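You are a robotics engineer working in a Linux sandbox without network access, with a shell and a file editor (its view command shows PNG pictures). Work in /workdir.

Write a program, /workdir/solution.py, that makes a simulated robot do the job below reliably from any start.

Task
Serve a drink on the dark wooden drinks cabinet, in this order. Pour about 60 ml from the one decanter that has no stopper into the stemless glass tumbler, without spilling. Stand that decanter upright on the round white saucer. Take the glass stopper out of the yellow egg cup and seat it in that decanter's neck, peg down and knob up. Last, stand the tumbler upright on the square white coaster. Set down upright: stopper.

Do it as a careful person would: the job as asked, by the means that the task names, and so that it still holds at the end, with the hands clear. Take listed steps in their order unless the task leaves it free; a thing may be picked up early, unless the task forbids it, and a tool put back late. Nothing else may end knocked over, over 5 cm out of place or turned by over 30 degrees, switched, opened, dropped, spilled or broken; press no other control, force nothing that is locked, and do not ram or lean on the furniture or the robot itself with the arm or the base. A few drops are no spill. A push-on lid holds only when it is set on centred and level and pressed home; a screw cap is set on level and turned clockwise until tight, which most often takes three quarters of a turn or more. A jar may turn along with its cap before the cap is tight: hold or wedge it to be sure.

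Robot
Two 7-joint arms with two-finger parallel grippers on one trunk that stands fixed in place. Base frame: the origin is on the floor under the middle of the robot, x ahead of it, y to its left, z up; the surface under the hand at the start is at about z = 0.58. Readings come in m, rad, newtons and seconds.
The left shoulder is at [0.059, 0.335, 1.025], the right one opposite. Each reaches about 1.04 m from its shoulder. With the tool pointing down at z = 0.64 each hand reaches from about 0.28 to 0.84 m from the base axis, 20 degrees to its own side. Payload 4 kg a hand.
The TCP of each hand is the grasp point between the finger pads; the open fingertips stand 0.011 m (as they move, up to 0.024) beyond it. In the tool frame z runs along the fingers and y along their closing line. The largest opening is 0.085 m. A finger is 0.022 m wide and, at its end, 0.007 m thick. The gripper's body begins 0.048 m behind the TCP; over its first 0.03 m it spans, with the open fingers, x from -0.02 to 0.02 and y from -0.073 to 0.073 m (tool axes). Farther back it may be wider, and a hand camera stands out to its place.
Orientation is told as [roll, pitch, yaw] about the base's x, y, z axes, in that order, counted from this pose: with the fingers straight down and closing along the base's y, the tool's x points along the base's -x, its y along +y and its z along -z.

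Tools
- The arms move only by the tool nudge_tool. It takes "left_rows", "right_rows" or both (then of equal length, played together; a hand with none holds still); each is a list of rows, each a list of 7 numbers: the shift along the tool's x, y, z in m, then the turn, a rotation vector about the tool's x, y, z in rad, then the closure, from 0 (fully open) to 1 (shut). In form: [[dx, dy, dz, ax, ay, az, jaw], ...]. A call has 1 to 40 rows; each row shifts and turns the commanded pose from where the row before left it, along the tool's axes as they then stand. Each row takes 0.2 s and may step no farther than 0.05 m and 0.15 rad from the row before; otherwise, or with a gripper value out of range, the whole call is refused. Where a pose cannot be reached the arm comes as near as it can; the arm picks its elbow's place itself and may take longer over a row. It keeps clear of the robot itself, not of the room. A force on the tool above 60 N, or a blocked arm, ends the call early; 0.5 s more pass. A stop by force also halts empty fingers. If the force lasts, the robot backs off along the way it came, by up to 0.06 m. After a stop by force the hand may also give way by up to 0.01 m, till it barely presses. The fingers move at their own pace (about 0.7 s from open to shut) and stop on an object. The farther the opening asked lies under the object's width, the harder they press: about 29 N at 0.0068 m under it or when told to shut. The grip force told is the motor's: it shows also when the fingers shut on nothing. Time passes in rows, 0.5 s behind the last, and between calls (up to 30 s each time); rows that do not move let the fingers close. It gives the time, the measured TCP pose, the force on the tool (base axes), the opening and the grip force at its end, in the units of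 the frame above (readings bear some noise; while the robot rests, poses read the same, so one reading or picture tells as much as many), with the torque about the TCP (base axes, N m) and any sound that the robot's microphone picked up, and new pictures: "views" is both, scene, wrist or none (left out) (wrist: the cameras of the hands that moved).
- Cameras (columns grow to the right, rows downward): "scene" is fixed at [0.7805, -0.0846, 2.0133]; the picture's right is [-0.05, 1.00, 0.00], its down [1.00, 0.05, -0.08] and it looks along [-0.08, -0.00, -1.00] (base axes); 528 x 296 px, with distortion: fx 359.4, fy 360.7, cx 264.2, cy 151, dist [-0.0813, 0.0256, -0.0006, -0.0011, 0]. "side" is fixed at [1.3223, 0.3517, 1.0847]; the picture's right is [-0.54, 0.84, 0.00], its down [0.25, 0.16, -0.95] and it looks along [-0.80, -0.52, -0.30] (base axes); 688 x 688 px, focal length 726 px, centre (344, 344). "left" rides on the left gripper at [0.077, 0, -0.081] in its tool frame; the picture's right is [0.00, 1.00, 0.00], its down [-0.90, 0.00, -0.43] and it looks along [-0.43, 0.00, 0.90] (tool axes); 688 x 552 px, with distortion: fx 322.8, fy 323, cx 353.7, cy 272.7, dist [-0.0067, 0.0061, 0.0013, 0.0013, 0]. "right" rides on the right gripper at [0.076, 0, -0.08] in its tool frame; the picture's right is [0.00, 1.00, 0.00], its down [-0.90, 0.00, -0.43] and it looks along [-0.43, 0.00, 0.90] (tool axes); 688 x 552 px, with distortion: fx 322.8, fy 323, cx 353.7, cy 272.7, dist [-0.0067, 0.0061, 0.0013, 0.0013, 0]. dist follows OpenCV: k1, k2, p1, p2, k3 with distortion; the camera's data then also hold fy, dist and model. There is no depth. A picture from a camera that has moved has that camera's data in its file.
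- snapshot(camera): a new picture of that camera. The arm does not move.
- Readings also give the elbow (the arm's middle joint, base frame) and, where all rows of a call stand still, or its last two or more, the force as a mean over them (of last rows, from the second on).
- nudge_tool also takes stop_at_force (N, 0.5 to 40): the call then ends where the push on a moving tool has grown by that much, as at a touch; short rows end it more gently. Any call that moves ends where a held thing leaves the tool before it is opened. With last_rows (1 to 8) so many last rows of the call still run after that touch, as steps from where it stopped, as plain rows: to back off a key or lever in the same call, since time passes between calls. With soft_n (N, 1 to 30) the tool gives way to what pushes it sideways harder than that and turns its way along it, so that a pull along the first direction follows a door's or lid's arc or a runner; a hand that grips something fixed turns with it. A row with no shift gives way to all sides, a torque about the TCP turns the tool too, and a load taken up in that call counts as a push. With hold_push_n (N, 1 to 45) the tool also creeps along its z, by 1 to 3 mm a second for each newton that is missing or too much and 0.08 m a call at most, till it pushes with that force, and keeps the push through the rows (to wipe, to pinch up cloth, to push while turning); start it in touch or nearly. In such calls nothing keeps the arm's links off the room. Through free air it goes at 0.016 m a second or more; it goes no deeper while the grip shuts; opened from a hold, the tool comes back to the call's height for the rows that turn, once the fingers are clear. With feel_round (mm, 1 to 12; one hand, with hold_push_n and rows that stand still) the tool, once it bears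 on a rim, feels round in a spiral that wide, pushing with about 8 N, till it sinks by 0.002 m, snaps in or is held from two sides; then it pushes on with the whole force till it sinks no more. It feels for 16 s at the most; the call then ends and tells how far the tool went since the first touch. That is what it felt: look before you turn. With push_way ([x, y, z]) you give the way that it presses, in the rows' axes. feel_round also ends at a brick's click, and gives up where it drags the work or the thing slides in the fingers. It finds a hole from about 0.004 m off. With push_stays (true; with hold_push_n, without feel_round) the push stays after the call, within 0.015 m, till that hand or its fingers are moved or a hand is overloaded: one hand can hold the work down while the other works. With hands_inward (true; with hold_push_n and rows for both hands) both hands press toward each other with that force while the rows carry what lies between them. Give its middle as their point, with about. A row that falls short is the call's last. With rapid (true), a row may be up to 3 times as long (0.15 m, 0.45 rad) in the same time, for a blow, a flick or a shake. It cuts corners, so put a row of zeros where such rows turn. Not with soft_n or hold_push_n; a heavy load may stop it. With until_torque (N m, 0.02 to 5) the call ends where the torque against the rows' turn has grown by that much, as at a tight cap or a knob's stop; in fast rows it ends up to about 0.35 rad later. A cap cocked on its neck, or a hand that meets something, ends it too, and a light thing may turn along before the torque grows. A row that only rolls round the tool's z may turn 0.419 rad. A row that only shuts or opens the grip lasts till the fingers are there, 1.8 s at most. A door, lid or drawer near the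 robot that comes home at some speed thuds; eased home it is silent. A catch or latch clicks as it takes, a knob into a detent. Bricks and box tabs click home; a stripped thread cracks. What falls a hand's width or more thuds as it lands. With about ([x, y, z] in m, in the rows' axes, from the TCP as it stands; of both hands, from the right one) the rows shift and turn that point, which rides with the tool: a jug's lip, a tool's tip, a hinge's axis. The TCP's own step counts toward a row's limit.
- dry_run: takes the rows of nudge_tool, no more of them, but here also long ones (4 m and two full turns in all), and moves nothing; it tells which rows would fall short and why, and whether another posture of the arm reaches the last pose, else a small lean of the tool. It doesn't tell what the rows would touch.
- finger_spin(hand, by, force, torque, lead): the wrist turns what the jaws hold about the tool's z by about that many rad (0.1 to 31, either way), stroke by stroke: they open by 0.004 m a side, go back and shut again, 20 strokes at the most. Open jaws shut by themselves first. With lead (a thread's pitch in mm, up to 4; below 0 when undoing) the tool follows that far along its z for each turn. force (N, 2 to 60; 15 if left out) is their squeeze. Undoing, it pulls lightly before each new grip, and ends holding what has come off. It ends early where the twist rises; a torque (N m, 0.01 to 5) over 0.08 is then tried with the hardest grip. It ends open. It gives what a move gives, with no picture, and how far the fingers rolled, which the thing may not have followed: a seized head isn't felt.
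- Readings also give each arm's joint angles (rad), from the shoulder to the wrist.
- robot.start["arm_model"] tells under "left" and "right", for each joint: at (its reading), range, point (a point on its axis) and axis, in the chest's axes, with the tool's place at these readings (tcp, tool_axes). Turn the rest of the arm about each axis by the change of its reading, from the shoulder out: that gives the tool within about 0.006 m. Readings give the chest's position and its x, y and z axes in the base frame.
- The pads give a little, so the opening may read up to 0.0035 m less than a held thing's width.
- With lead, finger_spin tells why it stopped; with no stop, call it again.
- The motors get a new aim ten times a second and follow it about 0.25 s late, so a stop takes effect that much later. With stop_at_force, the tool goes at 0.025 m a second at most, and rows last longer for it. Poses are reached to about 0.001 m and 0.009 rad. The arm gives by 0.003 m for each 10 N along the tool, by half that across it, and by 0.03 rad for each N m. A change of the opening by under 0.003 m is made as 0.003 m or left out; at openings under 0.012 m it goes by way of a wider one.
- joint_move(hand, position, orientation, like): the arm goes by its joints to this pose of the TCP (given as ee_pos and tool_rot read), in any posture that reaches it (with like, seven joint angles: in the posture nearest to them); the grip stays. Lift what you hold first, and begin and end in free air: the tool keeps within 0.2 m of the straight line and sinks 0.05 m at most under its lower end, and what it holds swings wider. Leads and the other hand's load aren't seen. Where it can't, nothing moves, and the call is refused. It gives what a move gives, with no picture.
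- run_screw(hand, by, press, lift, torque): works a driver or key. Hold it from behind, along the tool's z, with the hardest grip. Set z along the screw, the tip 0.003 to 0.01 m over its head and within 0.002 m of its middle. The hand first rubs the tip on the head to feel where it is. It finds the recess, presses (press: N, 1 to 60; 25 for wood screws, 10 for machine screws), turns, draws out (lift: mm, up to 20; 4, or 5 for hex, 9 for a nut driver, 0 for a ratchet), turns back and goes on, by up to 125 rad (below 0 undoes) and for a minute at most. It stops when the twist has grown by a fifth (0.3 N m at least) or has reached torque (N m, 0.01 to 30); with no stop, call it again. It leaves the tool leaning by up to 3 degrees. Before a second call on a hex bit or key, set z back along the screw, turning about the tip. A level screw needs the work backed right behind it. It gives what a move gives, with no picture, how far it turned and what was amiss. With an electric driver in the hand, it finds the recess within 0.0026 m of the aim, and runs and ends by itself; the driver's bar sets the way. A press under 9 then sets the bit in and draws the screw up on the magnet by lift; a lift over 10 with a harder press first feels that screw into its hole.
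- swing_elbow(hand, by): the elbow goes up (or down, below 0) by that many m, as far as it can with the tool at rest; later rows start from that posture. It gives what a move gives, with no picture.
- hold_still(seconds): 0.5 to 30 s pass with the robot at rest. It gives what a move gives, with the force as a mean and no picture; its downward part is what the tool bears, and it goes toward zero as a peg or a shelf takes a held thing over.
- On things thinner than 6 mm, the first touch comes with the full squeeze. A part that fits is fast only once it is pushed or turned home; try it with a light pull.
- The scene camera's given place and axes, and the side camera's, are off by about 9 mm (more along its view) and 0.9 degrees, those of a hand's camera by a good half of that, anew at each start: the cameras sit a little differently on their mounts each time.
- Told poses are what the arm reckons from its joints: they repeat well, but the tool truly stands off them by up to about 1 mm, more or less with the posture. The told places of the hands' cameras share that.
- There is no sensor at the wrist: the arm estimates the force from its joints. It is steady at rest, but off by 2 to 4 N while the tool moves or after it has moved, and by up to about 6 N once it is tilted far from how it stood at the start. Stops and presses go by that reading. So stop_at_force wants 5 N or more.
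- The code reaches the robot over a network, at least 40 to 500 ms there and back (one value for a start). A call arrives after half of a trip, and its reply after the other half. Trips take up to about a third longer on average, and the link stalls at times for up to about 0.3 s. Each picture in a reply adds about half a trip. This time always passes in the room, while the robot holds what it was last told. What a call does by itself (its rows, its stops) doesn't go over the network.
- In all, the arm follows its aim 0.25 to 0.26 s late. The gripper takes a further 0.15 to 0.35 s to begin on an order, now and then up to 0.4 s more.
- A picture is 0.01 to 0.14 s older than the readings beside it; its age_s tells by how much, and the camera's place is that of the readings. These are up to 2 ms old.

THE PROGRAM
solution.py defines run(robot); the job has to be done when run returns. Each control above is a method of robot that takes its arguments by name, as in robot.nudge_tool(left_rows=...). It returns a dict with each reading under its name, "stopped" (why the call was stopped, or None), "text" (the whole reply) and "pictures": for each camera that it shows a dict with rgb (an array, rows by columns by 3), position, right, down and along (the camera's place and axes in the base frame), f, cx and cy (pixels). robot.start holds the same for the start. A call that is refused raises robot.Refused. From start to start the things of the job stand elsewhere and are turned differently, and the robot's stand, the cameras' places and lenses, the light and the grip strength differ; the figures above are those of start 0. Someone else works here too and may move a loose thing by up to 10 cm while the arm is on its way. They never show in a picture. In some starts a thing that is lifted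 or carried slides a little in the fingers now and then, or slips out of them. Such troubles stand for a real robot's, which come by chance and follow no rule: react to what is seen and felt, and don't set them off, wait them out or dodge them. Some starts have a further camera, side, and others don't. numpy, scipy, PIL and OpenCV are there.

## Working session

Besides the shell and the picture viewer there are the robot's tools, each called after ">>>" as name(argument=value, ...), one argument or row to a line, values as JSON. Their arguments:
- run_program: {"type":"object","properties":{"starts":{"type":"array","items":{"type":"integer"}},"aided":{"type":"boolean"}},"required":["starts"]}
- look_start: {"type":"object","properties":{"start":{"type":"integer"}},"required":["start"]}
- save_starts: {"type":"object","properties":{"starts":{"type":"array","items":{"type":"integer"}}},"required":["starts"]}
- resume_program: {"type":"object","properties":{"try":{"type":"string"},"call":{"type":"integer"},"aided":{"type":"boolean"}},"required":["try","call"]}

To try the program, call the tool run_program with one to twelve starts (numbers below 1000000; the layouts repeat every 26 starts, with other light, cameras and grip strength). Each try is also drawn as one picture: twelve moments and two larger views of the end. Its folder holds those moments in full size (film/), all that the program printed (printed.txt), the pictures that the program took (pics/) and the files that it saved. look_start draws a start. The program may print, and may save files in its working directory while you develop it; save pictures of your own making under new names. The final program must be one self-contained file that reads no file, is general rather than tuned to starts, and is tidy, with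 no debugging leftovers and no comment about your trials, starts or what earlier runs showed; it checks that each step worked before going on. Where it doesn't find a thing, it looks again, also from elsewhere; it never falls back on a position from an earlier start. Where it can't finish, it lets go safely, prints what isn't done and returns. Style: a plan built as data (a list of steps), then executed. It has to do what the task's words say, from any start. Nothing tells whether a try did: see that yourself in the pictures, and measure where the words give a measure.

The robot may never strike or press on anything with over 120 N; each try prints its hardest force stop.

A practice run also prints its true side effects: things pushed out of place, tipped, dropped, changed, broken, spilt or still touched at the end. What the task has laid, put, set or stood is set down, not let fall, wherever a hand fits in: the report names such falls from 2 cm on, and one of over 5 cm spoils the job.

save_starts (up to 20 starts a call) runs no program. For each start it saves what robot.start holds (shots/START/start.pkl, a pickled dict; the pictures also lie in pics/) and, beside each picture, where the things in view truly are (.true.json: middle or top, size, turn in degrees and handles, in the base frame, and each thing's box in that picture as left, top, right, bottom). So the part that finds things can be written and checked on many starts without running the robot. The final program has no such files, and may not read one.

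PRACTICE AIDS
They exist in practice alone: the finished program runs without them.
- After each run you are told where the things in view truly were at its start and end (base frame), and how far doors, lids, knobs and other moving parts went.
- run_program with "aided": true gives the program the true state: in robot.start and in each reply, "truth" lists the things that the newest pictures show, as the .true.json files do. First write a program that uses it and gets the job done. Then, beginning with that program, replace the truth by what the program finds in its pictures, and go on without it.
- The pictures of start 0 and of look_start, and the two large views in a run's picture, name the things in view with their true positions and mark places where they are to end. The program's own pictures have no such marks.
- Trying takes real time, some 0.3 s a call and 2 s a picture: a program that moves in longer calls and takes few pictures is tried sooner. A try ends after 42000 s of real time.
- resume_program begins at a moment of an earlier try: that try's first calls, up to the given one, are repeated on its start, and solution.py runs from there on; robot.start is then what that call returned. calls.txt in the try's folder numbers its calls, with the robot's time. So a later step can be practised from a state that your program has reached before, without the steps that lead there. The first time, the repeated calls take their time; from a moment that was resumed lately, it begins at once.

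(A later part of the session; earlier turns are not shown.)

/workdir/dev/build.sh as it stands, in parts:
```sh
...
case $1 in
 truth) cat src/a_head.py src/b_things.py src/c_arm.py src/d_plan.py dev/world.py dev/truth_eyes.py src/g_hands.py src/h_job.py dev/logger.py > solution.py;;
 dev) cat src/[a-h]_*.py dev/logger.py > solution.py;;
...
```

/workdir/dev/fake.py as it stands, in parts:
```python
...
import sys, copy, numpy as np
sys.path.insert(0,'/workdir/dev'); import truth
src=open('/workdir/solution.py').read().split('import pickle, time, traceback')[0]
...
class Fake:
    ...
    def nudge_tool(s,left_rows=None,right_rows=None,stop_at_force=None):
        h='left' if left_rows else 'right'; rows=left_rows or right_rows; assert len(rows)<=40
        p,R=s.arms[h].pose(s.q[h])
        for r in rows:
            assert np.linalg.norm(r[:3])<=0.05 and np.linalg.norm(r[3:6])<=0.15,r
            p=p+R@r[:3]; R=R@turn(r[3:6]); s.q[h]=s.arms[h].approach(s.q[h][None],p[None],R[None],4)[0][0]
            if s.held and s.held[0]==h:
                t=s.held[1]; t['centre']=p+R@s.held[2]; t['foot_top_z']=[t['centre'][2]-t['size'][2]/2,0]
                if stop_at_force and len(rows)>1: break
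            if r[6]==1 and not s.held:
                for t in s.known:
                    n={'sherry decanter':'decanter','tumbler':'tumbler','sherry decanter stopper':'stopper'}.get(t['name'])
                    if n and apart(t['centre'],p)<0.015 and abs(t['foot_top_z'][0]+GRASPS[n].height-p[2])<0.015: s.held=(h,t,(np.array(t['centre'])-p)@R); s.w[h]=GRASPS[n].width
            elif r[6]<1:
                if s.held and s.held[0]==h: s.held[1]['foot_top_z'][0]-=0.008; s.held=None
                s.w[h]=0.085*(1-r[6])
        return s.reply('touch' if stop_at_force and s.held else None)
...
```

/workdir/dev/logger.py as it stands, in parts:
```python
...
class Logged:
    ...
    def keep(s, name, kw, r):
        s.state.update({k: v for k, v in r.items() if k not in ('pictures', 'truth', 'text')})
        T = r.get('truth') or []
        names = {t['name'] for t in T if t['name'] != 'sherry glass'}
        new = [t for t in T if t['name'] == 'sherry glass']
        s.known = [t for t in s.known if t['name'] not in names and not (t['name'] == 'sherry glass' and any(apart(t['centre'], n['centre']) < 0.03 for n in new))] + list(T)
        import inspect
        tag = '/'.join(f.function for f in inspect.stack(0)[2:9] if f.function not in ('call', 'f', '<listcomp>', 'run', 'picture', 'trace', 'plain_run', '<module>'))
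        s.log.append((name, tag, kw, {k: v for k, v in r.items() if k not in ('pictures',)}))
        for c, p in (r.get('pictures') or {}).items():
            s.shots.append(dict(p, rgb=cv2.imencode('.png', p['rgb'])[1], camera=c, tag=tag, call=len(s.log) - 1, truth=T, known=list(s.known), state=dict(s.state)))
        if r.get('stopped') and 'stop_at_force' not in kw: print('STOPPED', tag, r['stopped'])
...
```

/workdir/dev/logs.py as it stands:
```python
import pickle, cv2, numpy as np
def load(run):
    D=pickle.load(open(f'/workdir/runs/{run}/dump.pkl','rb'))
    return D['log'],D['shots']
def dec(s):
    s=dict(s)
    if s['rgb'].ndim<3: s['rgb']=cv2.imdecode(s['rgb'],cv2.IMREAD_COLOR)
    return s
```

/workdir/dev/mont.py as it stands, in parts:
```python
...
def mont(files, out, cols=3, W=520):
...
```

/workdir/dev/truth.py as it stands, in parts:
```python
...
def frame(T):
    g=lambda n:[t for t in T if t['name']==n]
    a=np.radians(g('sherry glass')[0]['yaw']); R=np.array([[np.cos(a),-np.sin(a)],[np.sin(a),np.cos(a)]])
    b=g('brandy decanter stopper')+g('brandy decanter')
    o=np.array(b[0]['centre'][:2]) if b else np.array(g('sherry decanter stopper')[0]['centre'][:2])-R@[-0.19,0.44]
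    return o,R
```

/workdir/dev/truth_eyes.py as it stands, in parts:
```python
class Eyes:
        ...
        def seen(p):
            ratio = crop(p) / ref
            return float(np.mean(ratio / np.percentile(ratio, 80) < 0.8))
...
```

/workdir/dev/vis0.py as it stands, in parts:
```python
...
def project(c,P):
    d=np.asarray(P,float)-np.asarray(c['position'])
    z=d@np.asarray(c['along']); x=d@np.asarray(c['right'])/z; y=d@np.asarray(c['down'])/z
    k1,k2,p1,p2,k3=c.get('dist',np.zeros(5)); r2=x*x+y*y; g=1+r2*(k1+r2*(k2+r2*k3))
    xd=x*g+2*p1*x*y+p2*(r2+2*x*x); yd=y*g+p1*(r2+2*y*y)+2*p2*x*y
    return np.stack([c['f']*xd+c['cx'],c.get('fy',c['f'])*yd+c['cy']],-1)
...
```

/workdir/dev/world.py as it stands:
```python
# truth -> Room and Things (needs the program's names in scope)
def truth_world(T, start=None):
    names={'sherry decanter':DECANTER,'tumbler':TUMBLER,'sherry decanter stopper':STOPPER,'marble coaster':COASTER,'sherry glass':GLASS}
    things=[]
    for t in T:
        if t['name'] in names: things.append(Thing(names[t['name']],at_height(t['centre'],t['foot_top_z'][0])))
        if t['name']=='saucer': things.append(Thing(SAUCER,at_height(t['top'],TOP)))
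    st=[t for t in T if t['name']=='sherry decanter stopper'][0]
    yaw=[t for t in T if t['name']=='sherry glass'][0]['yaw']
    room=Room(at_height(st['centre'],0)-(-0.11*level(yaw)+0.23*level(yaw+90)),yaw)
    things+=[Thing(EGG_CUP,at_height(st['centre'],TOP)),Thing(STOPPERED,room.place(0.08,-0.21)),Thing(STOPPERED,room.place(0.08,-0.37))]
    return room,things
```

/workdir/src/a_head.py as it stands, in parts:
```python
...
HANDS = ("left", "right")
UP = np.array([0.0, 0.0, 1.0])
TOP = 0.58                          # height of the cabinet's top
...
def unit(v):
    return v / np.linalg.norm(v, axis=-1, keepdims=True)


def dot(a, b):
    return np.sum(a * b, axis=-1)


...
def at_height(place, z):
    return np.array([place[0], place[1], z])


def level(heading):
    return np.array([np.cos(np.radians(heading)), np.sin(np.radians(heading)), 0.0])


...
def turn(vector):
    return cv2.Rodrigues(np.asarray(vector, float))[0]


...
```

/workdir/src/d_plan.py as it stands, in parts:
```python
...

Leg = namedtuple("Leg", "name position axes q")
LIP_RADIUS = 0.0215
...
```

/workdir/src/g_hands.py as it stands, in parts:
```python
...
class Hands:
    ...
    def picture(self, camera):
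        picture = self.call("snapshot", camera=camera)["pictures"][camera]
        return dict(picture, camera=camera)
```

View /tmp/o.png

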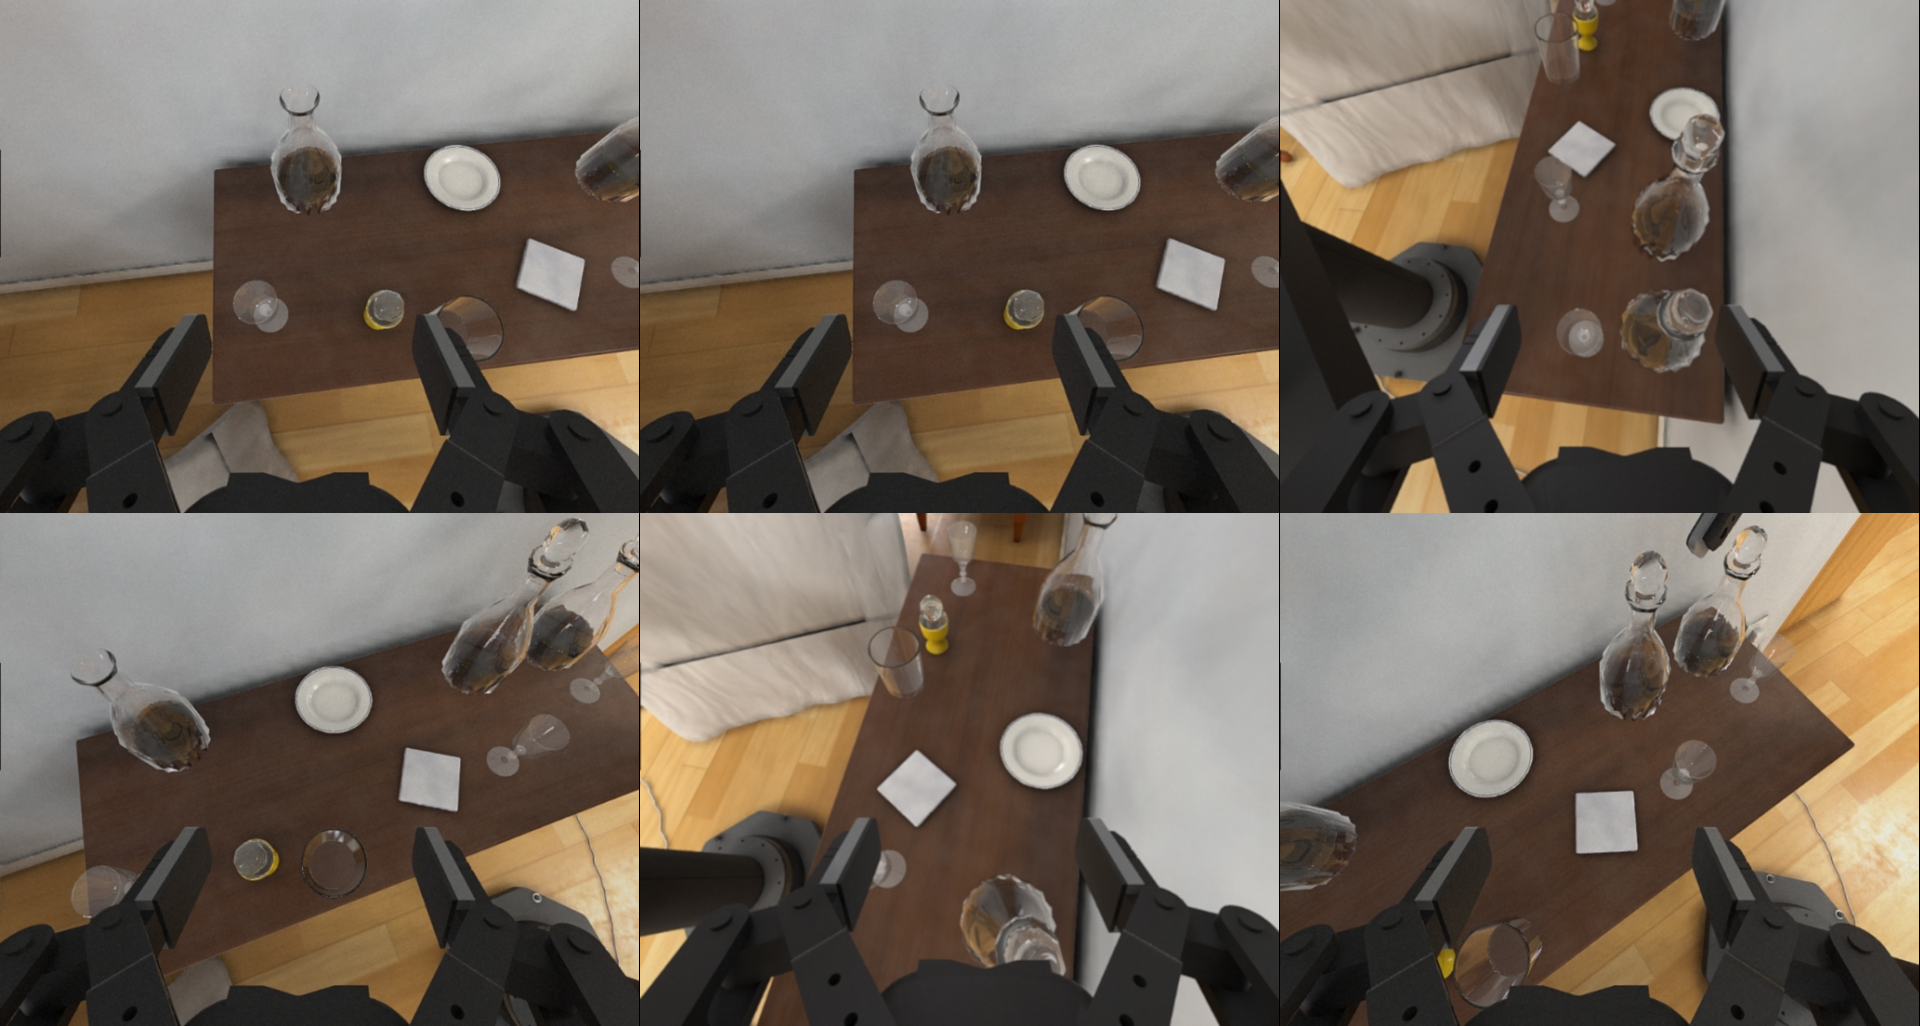

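```bash
cd /workdir && cat > /tmp/v.py <<'E'
import sys; sys.path.insert(0,'dev')
from logs import *; from mont import mont
L,S=load('008_start3')
idx=[i for i,s in enumerate(S) if i>9 and 'meter' not in s['tag']]
print([(i,S[i]['camera'][0],S[i]['tag'].split('/')[:2]) for i in idx])
def im(i):
    a=dec(S[i])['rgb'][:,:,::-1].copy(); cv2.putText(a,str(i),(10,40),0,1.3,(0,0,255),2); return a
mont([im(i) for i in map(int,sys.argv[1:])],'/tmp/o.png',4,480)
E
python3 /tmp/v.py 10 11 13 14 48 49 50 52 54 55 57 58 60 61 62 63 | sed "s/'//g"
```

```text
[(10, l, [confirm, take]), (11, r, [confirm, take]), (12, l, [confirm, take]), (13, r, [confirm, take]), (14, l, [take, pour]), (15, r, [confirm, pour]), (16, r, [confirm, pour]), (17, l, [pour, _run_code]), (18, r, [confirm, pour]), (39, l, [put, move]), (40, r, [put, move]), (41, l, [confirm, put]), (42, r, [confirm, put]), (43, l, [confirm, take]), (44, r, [confirm, take]), (45, l, [confirm, take]), (46, r, [confirm, take]), (47, r, [take, move]), (48, l, [confirm, put]), (49, l, [confirm, put]), (50, r, [put, move]), (51, l, [put, move]), (52, l, [confirm, put]), (53, r, [confirm, put]), (54, l, [confirm, take]), (55, r, [confirm, take]), (56, l, [confirm, take]), (57, r, [confirm, take]), (58, l, [take, move]), (59, r, [confirm, put]), (60, r, [confirm, put]), (61, l, [put, move]), (62, r, [put, move]), (63, l, [confirm, put]), (64, r, [confirm, put]), (65, l, [confirm, take]), (66, r, [confirm, take]), (67, l, [confirm, take]), (68, r, [confirm, take]), (69, l, [take, move]), (70, r, [confirm, put]), (71, r, [confirm, put]), (72, l, [put, move]), (73, r, [put, move]), (74, l, [confirm, put]), (75, r, [confirm, put])]
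```

View /tmp/o.png

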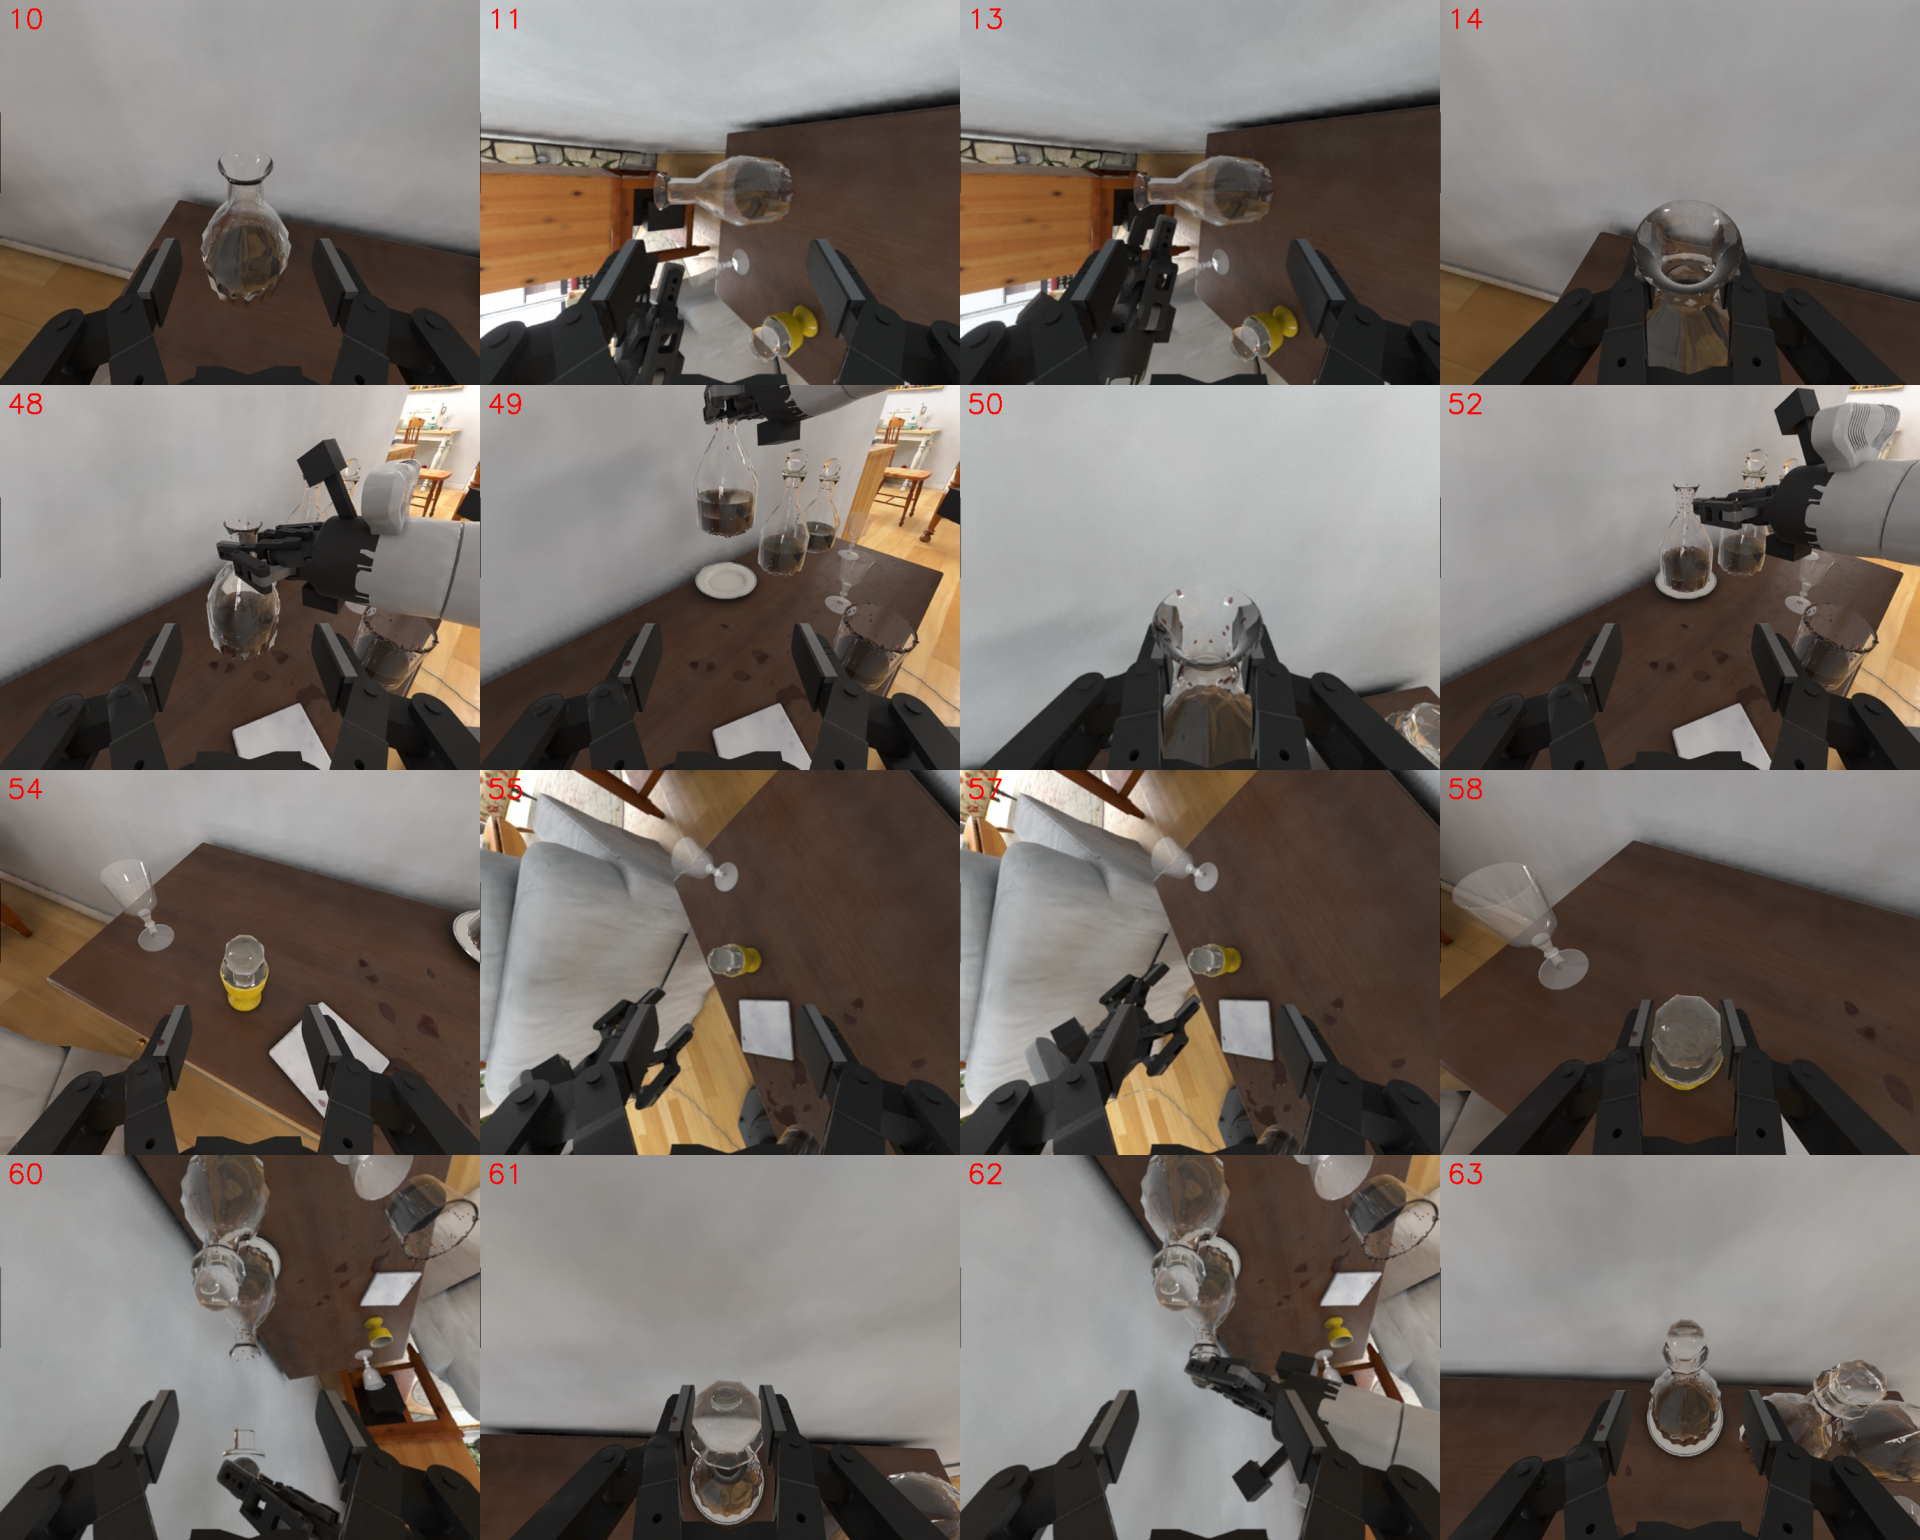

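```bash
cd /workdir && cat > /tmp/v.py <<'E'
import sys; sys.path.insert(0,'dev')
from logs import *; from mont import mont; from vis0 import project
ims=[]
for run in ('008_start3','008_start2','008_start7'):
    L,S=load(run)
    M=[s for s in S if 'meter' in s['tag']]; cam=M[0]['camera']; M=[dec(s) for s in M if s['camera']==cam][-9:]
    for s in [M[k] for k in (1,2,3,5,6,8)]:
        t=[t for t in s['known'] if t['name']=='tumbler'][0]['centre']
        u,v=project(s,t).astype(int); a=np.pad(s['rgb'],((200,200),(200,200),(0,0)))[v+40:v+360,u+40:u+360,::-1]
        ims.append(a)
cv2.imwrite('/tmp/o.png',np.vstack([np.hstack(ims[k:k+6]) for k in (0,6,12)]))
E
python3 /tmp/v.py
```

```text
(no output)
```

View /tmp/o.png

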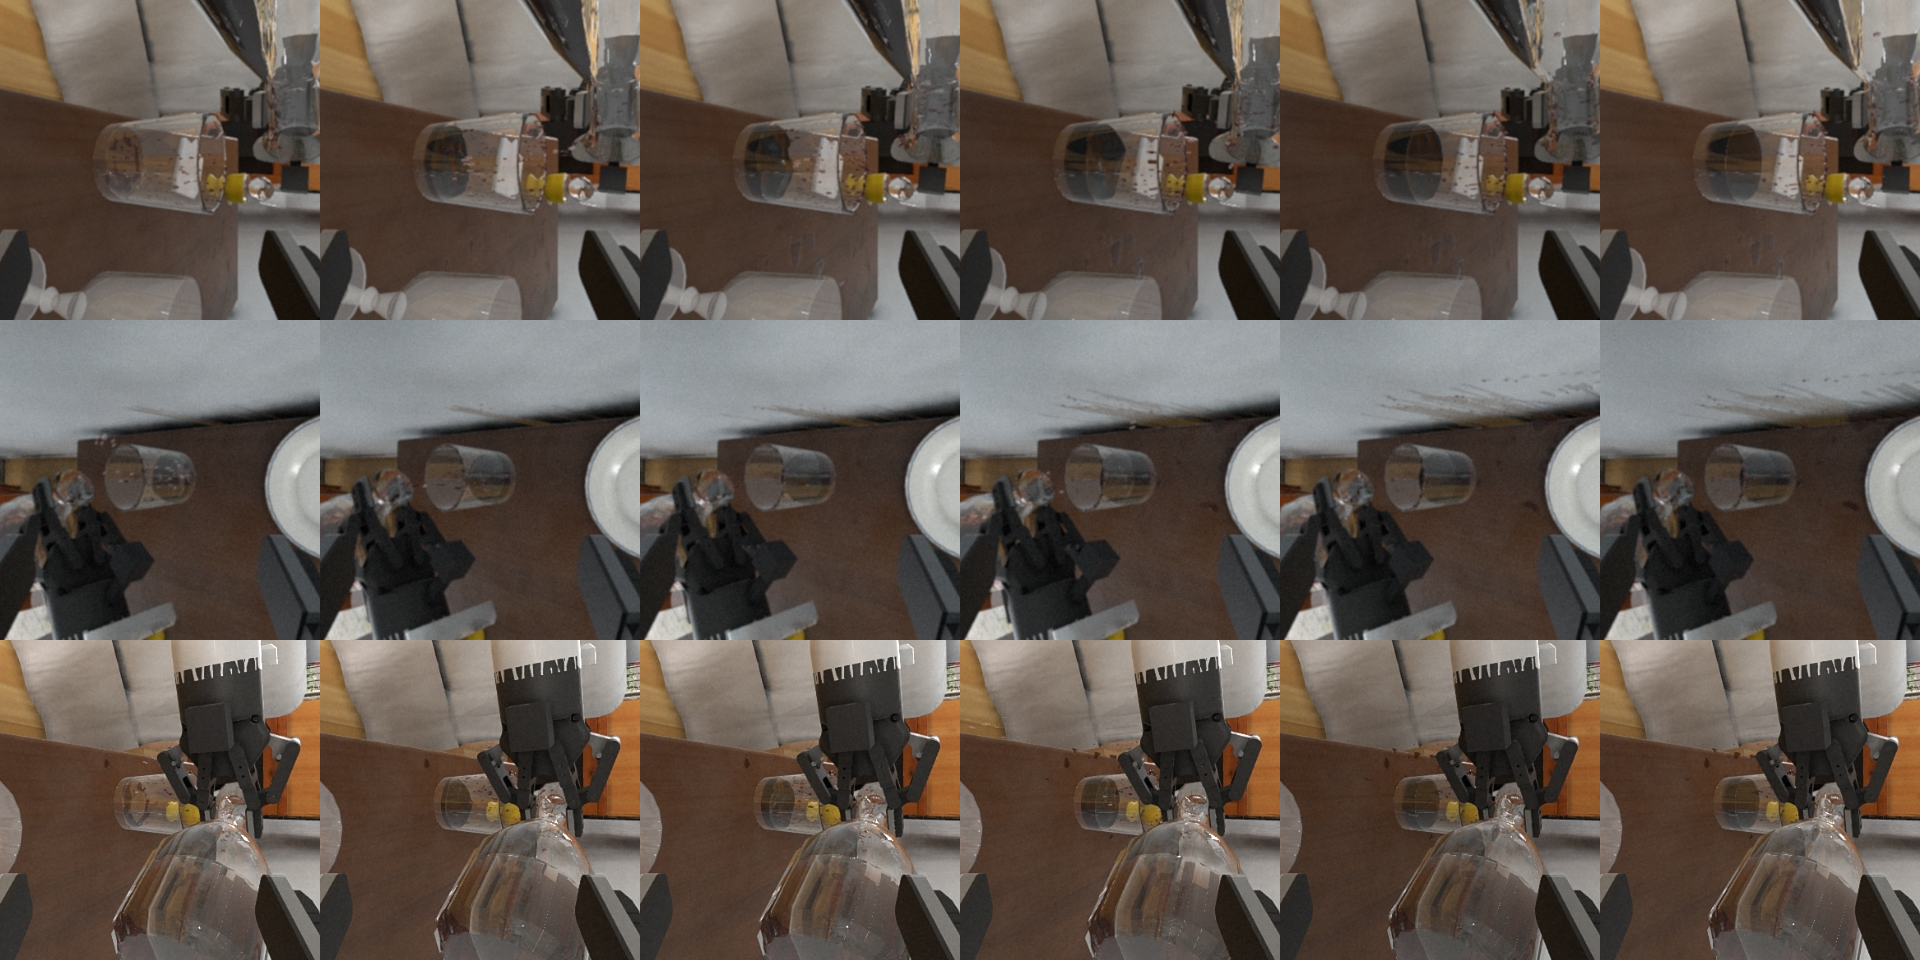

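```bash
cd /workdir && cat > src/e_view.py <<'E'


# ------------------------------------------------------------------------------------ pictures

class View:
    """A picture without its distortion, with its camera, and the edges in it."""

    def __init__(self, picture, mounts):
        self.camera, self.mounts = picture["camera"], mounts
        self.told = np.array(picture["position"]), np.array([picture[k] for k in ("right", "down", "along")])
        self.focal = np.array([picture["f"], picture.get("fy", picture["f"])], np.float32)
        self.centre = np.array([picture["cx"], picture["cy"]], np.float32) - 0.5
        lens = np.array([[self.focal[0], 0, self.centre[0]], [0, self.focal[1], self.centre[1]], [0, 0, 1]])
        rgb = np.ascontiguousarray(picture["rgb"])
        maps = cv2.initUndistortRectifyMap(lens, np.array(picture.get("dist", np.zeros(5))), None, lens, rgb.shape[1::-1], cv2.CV_32FC1)
        self.rgb = cv2.remap(rgb, *maps, cv2.INTER_CUBIC, borderMode=cv2.BORDER_REPLICATE).astype(np.float32)
        self.depth = np.pad(np.full(np.subtract(rgb.shape[:2], 8), 9.0, np.float32), 4)    # up to which nothing hides
        smooth = cv2.GaussianBlur(np.sqrt(self.rgb + 12), (0, 0), 0.8)
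        gx, gy = (cv2.Sobel(smooth, cv2.CV_32F, a, 1 - a, scale=1 / 8) for a in (1, 0))
        self.tensor = np.dstack([(gx * gx - gy * gy).mean(axis=2), 2 * (gx * gy).mean(axis=2), (gx * gx + gy * gy).mean(axis=2)])
        self.grain = float(np.percentile(self.tensor[::3, ::3, 2], 40))
        self.fields = {}

    def frame(self, mount=None):
        """Place and axes (as rows) of the camera, put right by what is known of its mount."""
        mount = self.mounts[self.camera] if mount is None else mount
        position, axes = self.told
        return position + mount[3:] @ axes, turn(mount[:3]) @ axes

    def project(self, points, mount=None):
        position, axes = self.frame(mount)
        local = (points - position) @ axes.T
        return local[..., :2] / np.maximum(local[..., 2:], 1e-3) * self.focal + self.centre, local[..., 2]

    def sample(self, image, pixels):
        flat = np.ascontiguousarray(pixels, np.float32).reshape(-1, pixels.shape[-2], 2)
        parts = [cv2.remap(image, part, None, cv2.INTER_LINEAR) for part in np.array_split(flat, 1 + len(flat) // 30000)]
        return np.concatenate(parts).reshape(pixels.shape[:-1] + image.shape[2:])

    def at(self, image, points):
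        """What an image of this view shows at points, and whether they are in sight."""
        pixels, depth = self.project(points)
        return self.sample(image, pixels), (depth > 0.02) & (depth < self.sample(self.depth, pixels))

    def hide(self, corners):
        """Take note of a convex body in front of the camera, given by points."""
        pixels, depth = self.project(corners)
        if (depth > 0.01).sum() > 2:
            mask = np.zeros(self.depth.shape, np.uint8)
            cv2.fillConvexPoly(mask, cv2.convexHull(pixels[depth > 0.01].clip(-9000, 9000).astype(np.int32)), 1)
            self.depth[(mask > 0) & (self.depth > depth.mean())] = max(depth.mean(), 0)

    def edges(self, blur):
        """The direction of the edges, as a doubled angle; its length nears 1 on clear edges."""
        if blur not in self.fields:
            strength = self.tensor[..., 2:]
            field = self.tensor[..., :2] / (np.sqrt(strength + 0.3) * np.sqrt(strength + 4 * self.grain + 0.002))
            self.fields[blur] = cv2.GaussianBlur(field, (0, 0), blur) if blur else field
        return self.fields[blur]

    def along(self, points, tangents, blur):
        """How well edges run through points along these tangents, and whether they are in sight."""
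        position, axes = self.frame()
        local, way = (points - position) @ axes.T, tangents @ axes.T
        depth = np.maximum(local[..., 2], 1e-3)
        x, y = local[..., 0] / depth, local[..., 1] / depth
        tx, ty = way[..., 0] - x * way[..., 2], way[..., 1] - y * way[..., 2]
        pixels = np.stack([x, y], axis=-1) * self.focal + self.centre
        field = self.sample(self.edges(blur), pixels)
        fit = (field[..., 0] * (ty * ty - tx * tx) - field[..., 1] * 2 * tx * ty) / (tx * tx + ty * ty + 1e-12)
        return fit, (depth > 0.02) & (depth < self.sample(self.depth, pixels))


def round_outline(walls, rings, foot, up, eye):
    """Points and tangents on the outline of a round thing, for each of its poses; and which points exist.

    walls: (height, radius, slope) of places on its wall. rings: (height, radius, angle from the side of the eye).
    """
    to_eye = eye - foot
    rise = dot(to_eye, up)[:, None]
    front = to_eye - rise * up
    far = np.linalg.norm(front, axis=1, keepdims=True) + 1e-9
    frame = np.stack([front / far, np.cross(up, front / far), up], axis=1)
    z, r, slope = np.tile(walls, (2, 1)).T
    cos = (r - slope * (z - rise)) / far
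    exists = np.abs(cos) < 0.97
    cos = cos.clip(-0.97, 0.97)
    sin = np.sqrt(1 - cos ** 2) * np.repeat([1, -1], len(walls))
    points = np.stack([r * cos, r * sin, z + 0 * cos], axis=2)
    tangents = np.cross(np.stack([cos, sin, 0 * cos - slope], axis=2), points - np.stack([far, 0 * far, rise], axis=2))
    z, r, angle = rings.T
    on_rings, round_rings = (np.broadcast_to(np.column_stack(a), (len(foot), len(z), 3)) for a in (
        (r * np.cos(angle), r * np.sin(angle), z), (-np.sin(angle), np.cos(angle), 0 * z)))
    return (foot[:, None] + np.concatenate([points, on_rings], axis=1) @ frame,
            np.concatenate([tangents, round_rings], axis=1) @ frame,
            np.concatenate([exists, np.ones((len(foot), len(z)), bool)], axis=1))
E
cat > dev/vt.py <<'E'
# vision test helpers
import sys,time; sys.path.insert(0,'/workdir/dev')
import logs
for _f in ('a_head','b_things','c_arm','d_plan','e_view','f_eyes'):
    try: exec(open(f'/workdir/src/{_f}.py').read())
    except FileNotFoundError: pass
exec(open('/workdir/dev/world.py').read())
def tr(s,name,key='known'):
    return [t for t in s[key] if t['name']==name]
def tfoot(t):
    return at_height(t['top'],TOP) if 'top' in t else at_height(t['centre'],t['foot_top_z'][0])
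def draw(view,P,im=None,col=(0,0,255),k=1):
    if im is None: im=cv2.resize(view.rgb[:,:,::-1].astype(np.uint8),None,fx=k,fy=k,interpolation=cv2.INTER_CUBIC)
    for u,v in view.project(np.asarray(P).reshape(-1,3))[0]:
        if abs(u)<3000 and abs(v)<3000: cv2.circle(im,(int(((u+.5)*k-.5)*16),int(((v+.5)*k-.5)*16)),14,col,-1,cv2.LINE_AA,4)
    return im
def side(view,foot,w=0.07,z0=-0.01,z1=0.22,s=4000,grid=True):
    d=(foot-view.frame()[0])*[1,1,0]; d/=np.linalg.norm(d); r=np.array([d[1],-d[0],0])
    a=np.arange(-w,w,1/s); z=np.arange(z1,z0,-1/s)
    P=foot+a[None,:,None]*r+z[:,None,None]*UP
    uv=view.project(P)[0].astype(np.float32)
    im=cv2.remap(view.rgb[:,:,::-1].copy(),uv,None,cv2.INTER_CUBIC).clip(0,255).astype(np.uint8)
    if grid:
      for zz in np.arange(0,z1,0.01):
        y=int((z1-zz)*s); cv2.putText(im,'%d'%round(zz*1000),(2,y+4),0,0.4,(0,0,255))
        for aa in np.arange(-0.06,0.061,0.01): cv2.circle(im,(int((aa+w)*s),y),1,(0,0,255),-1)
    return im
E
cat > /tmp/ba.py <<'E'
exec(open('/workdir/dev/vt.py').read())
# dev: true mounts from saucer + coaster + cabinet edges with true places
import pickle
def edge_obs(v,P,Nout,sign,rng):
    uv,d=v.project(P); n=unit(v.project(P+Nout*1e-3)[0]-uv); 
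    return uv,n
def outline(s,v,par):
    sau=tfoot(tr(s,'saucer')[0]); co=tr(s,'marble coaster')[0]; eye=v.frame()[0]
    out=[]
    a=np.linspace(0,2*np.pi,40,endpoint=False); n=np.c_[np.cos(a),np.sin(a),0*a]
    out.append((sau+n*par[0]+UP*par[1],n,np.cross(UP,n),-1))
    for k in range(4):
        n=level(co['yaw']+90*k); t=np.cross(UP,n); c=tfoot(co)+n*par[2]
        z=0.001 if (eye-c)@n>0 else 0.0075
        out.append((c+UP*z+np.outer(np.linspace(-.035,.035,8),t),np.tile(n,(8,1)),np.tile(t,(8,1)),-1))
    return [np.concatenate([o[i] for o in out]) for i in range(3)]
res={}
for run in sys.argv[1:]:
    L,S=logs.load(run); mounts={c:np.zeros(6) for c in ('left','right','scene','side')}
    S=[s for s in S if s['camera'] in HANDS and 'meter' not in s['tag']]
    for s in S:
        if not tr(s,'saucer'): s['known']=S[8]['known']
    V=[View(logs.dec(s),mounts) for s in S]; par=np.array([0.066,0.016,0.045])
    for rng in (10,6,3,2,2):
        obs=[]
        for s,v in zip(S,V):
            P,N,T=outline(s,v,par); uv,d=v.project(P); t=unit(v.project(P+T*1e-3)[0]-uv); n=np.c_[t[:,1],-t[:,0]]
            n*=np.sign(dot(n,v.project(P+N*1e-3)[0]-uv))[:,None]
            o=np.arange(-rng-1,rng+1.01,0.25); g=v.sample(cv2.GaussianBlur(v.rgb[...,2],(0,0),0.7),uv[:,None]+n[:,None]*o[:,None])
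            dg=g[:,:-4]-g[:,4:]; k=dg.argmax(1); ok=(dg.max(1)>12)&(k>0)&(k<dg.shape[1]-1)&(d>0.05)&(uv>10).all(1)&(uv<[678,400]).all(1)
            if ok.sum()>20: obs.append((s,v,np.flatnonzero(ok),(uv+n*o[k+2][:,None])[ok],n[ok]))
        def r(x,per=False):
            out=[dot(v.project(outline(s,v,x[12:])[0][i],x[:6] if v.camera=='left' else x[6:12])[0]-q,n) for s,v,i,q,n in obs]
            return out if per else np.concatenate(out+[x[:12]/np.tile([.01]*3+[.005]*3,2),(x[12:]-[.066,.016,.045])/.001])
        x=least_squares(r,np.r_[mounts['left'],mounts['right'],par],loss='cauchy',f_scale=1.0,x_scale=0.001,max_nfev=8).x
        mounts['left'][:],mounts['right'][:],par=x[:6],x[6:12],x[12:]
    print(run,np.round(x*1000,1),'per view',[round(float(np.median(np.abs(a))),1) for a in r(x,True)])
    res[run]=mounts
try: old=pickle.load(open('/workdir/dev/mounts.pkl','rb'))
except Exception: old={}
pickle.dump({**old,**res},open('/workdir/dev/mounts.pkl','wb'))
E
cp /tmp/ba.py dev/ba.py; time python3 dev/ba.py 008_start0 008_start2 008_start3 008_start7
```

```text
008_start0 [  6.3  -8.5   0.5   5.6  -4.1  -7.2   2.3   3.6  -0.4  -3.4  -0.4 -12.
  66.2  14.4  44.2] per view [0.5, 0.7, 0.2, 0.2, 0.5, 0.5, 0.5, 0.5, 0.5, 0.5, 0.5, 0.3, 0.3, 0.0, 0.2, 0.5, 0.5, 0.4, 0.3]
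008_start2 [-4.4 12.7 -8.6  3.3  4.3  0.3 -4.7 -8.2  1.6  6.3  3.9 -5.5 66.7 13.9
 44.3] per view [0.8, 0.5, 0.5, 0.5, 0.3, 0.7, 0.3, 0.5, 0.5, 0.3, 0.3, 0.5, 0.2, 0.5, 0.3, 0.3, 0.3, 0.5, 0.5, 0.3, 0.5, 0.5, 0.5, 0.5, 0.5, 0.5, 0.5, 0.5, 0.5, 0.5, 0.5]
008_start3 [-1.9 -2.9  1.4  0.2 -7.9 -9.4  8.9 -1.9  2.9  0.4 -5.  -1.2 66.8 12.7
 44.5] per view [0.2, 1.0, 0.3, 0.3, 0.2, 0.2, 0.5, 0.5, 0.7, 0.7, 0.5, 1.0, 0.5, 0.5, 1.0, 0.5, 0.8, 0.5, 0.8, 0.6, 0.5, 0.7, 0.8, 0.3, 0.3, 0.3, 0.2, 0.5, 0.3, 0.3, 0.5, 0.5, 0.5, 0.3, 0.3, 0.5, 0.3, 0.5]
008_start7 [ 5.8  1.9  0.7 -1.3  0.7  1.1  4.5 -5.3  2.8  0.9 -5.4 -1.7 66.  12.7
 44.1] per view [0.5, 0.5, 0.3, 0.7, 0.3, 0.5, 0.5, 0.3, 0.3, 0.5, 0.3, 0.3, 0.3, 0.5, 0.7, 0.5, 0.7, 0.5, 0.4, 0.5, 0.5, 0.3, 0.3, 0.2, 0.2, 0.2, 0.3, 0.5, 0.2, 0.2, 0.5, 0.3, 0.5, 0.5, 0.5, 0.5, 0.5, 0.5]
real	0m23.444s
user	0m29.748s
sys	0m1.508s
```

```bash
cd /workdir && cat >> dev/vt.py <<'E'
import pickle
MOUNTS=pickle.load(open('/workdir/dev/mounts.pkl','rb'))
def sight(s,foot,z):
    d=foot+z*UP-s['position']; return np.linalg.norm(d),np.degrees(np.arctan2(-d[2],np.hypot(*d[:2]))),d@s['along']/np.linalg.norm(d), (d@s['down'])/(d@s['along'])
E
cat > /tmp/v.py <<'E'
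exec(open('/workdir/dev/vt.py').read())
runs={r:logs.load(r)[1] for r in MOUNTS}
def best(name,z,n,w,z0,z1,s,cond=lambda t,s:True,maxdip=30):
    c=[]
    for r,S in runs.items():
        for sh in S:
            if sh['camera'] not in HANDS or 'meter' in sh['tag']: continue
            for t in tr(sh,name,'truth'):
                d,dip,cos,dn=sight(sh,tfoot(t),z)
                if cos>0.8 and dn<0.1 and t['tilt']<2 and dip<maxdip and d>0.15 and cond(t,sh): c.append((d+dip*0.008,r,sh,t,dip,d))
    c.sort(key=lambda a:a[0]); out=[];seen=set()
    for _,r,sh,t,dip,d in c:
        key=(r,round(dip/3))
        if key in seen: continue
        seen.add(key); im=side(View(logs.dec(sh),MOUNTS[r]),tfoot(t),w,z0,z1,s); cv2.putText(im,'%d %.2f'%(dip,d),(50,20),0,0.6,(0,255,0),2); out.append(im)
        if len(out)==n: break
    return out
if sys.argv[1]=='a':
    row=best('sherry decanter',0.1,2,0.065,-0.02,0.27,3600)+best('brandy decanter',0.1,1,0.065,-0.02,0.27,3600)+best('port decanter',0.1,1,0.065,-0.02,0.27,3600)
    cv2.imwrite('/tmp/o.png',np.hstack(row))
else:
    r1=best('sherry decanter stopper',0.03,2,0.04,-0.045,0.08,5000,lambda t,s:t['centre'][2]<0.66)+best('sherry decanter stopper',0.03,2,0.04,-0.045,0.08,5000,lambda t,s:t['centre'][2]>0.79)
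    r2=best('tumbler',0.05,2,0.05,-0.012,0.113,5000)+best('sherry glass',0.05,1,0.04,-0.012,0.113,5000)
    r1,r2=np.hstack(r1),np.hstack(r2); W=max(r1.shape[1],r2.shape[1]); H=min(r1.shape[0],r2.shape[0])
    cv2.imwrite('/tmp/o2.png',np.vstack([np.pad(r,((0,0),(0,W-r.shape[1]),(0,0))) for r in (r1,r2)]))
E
python3 /tmp/v.py a; python3 /tmp/v.py b
```

```text
(no output)
```

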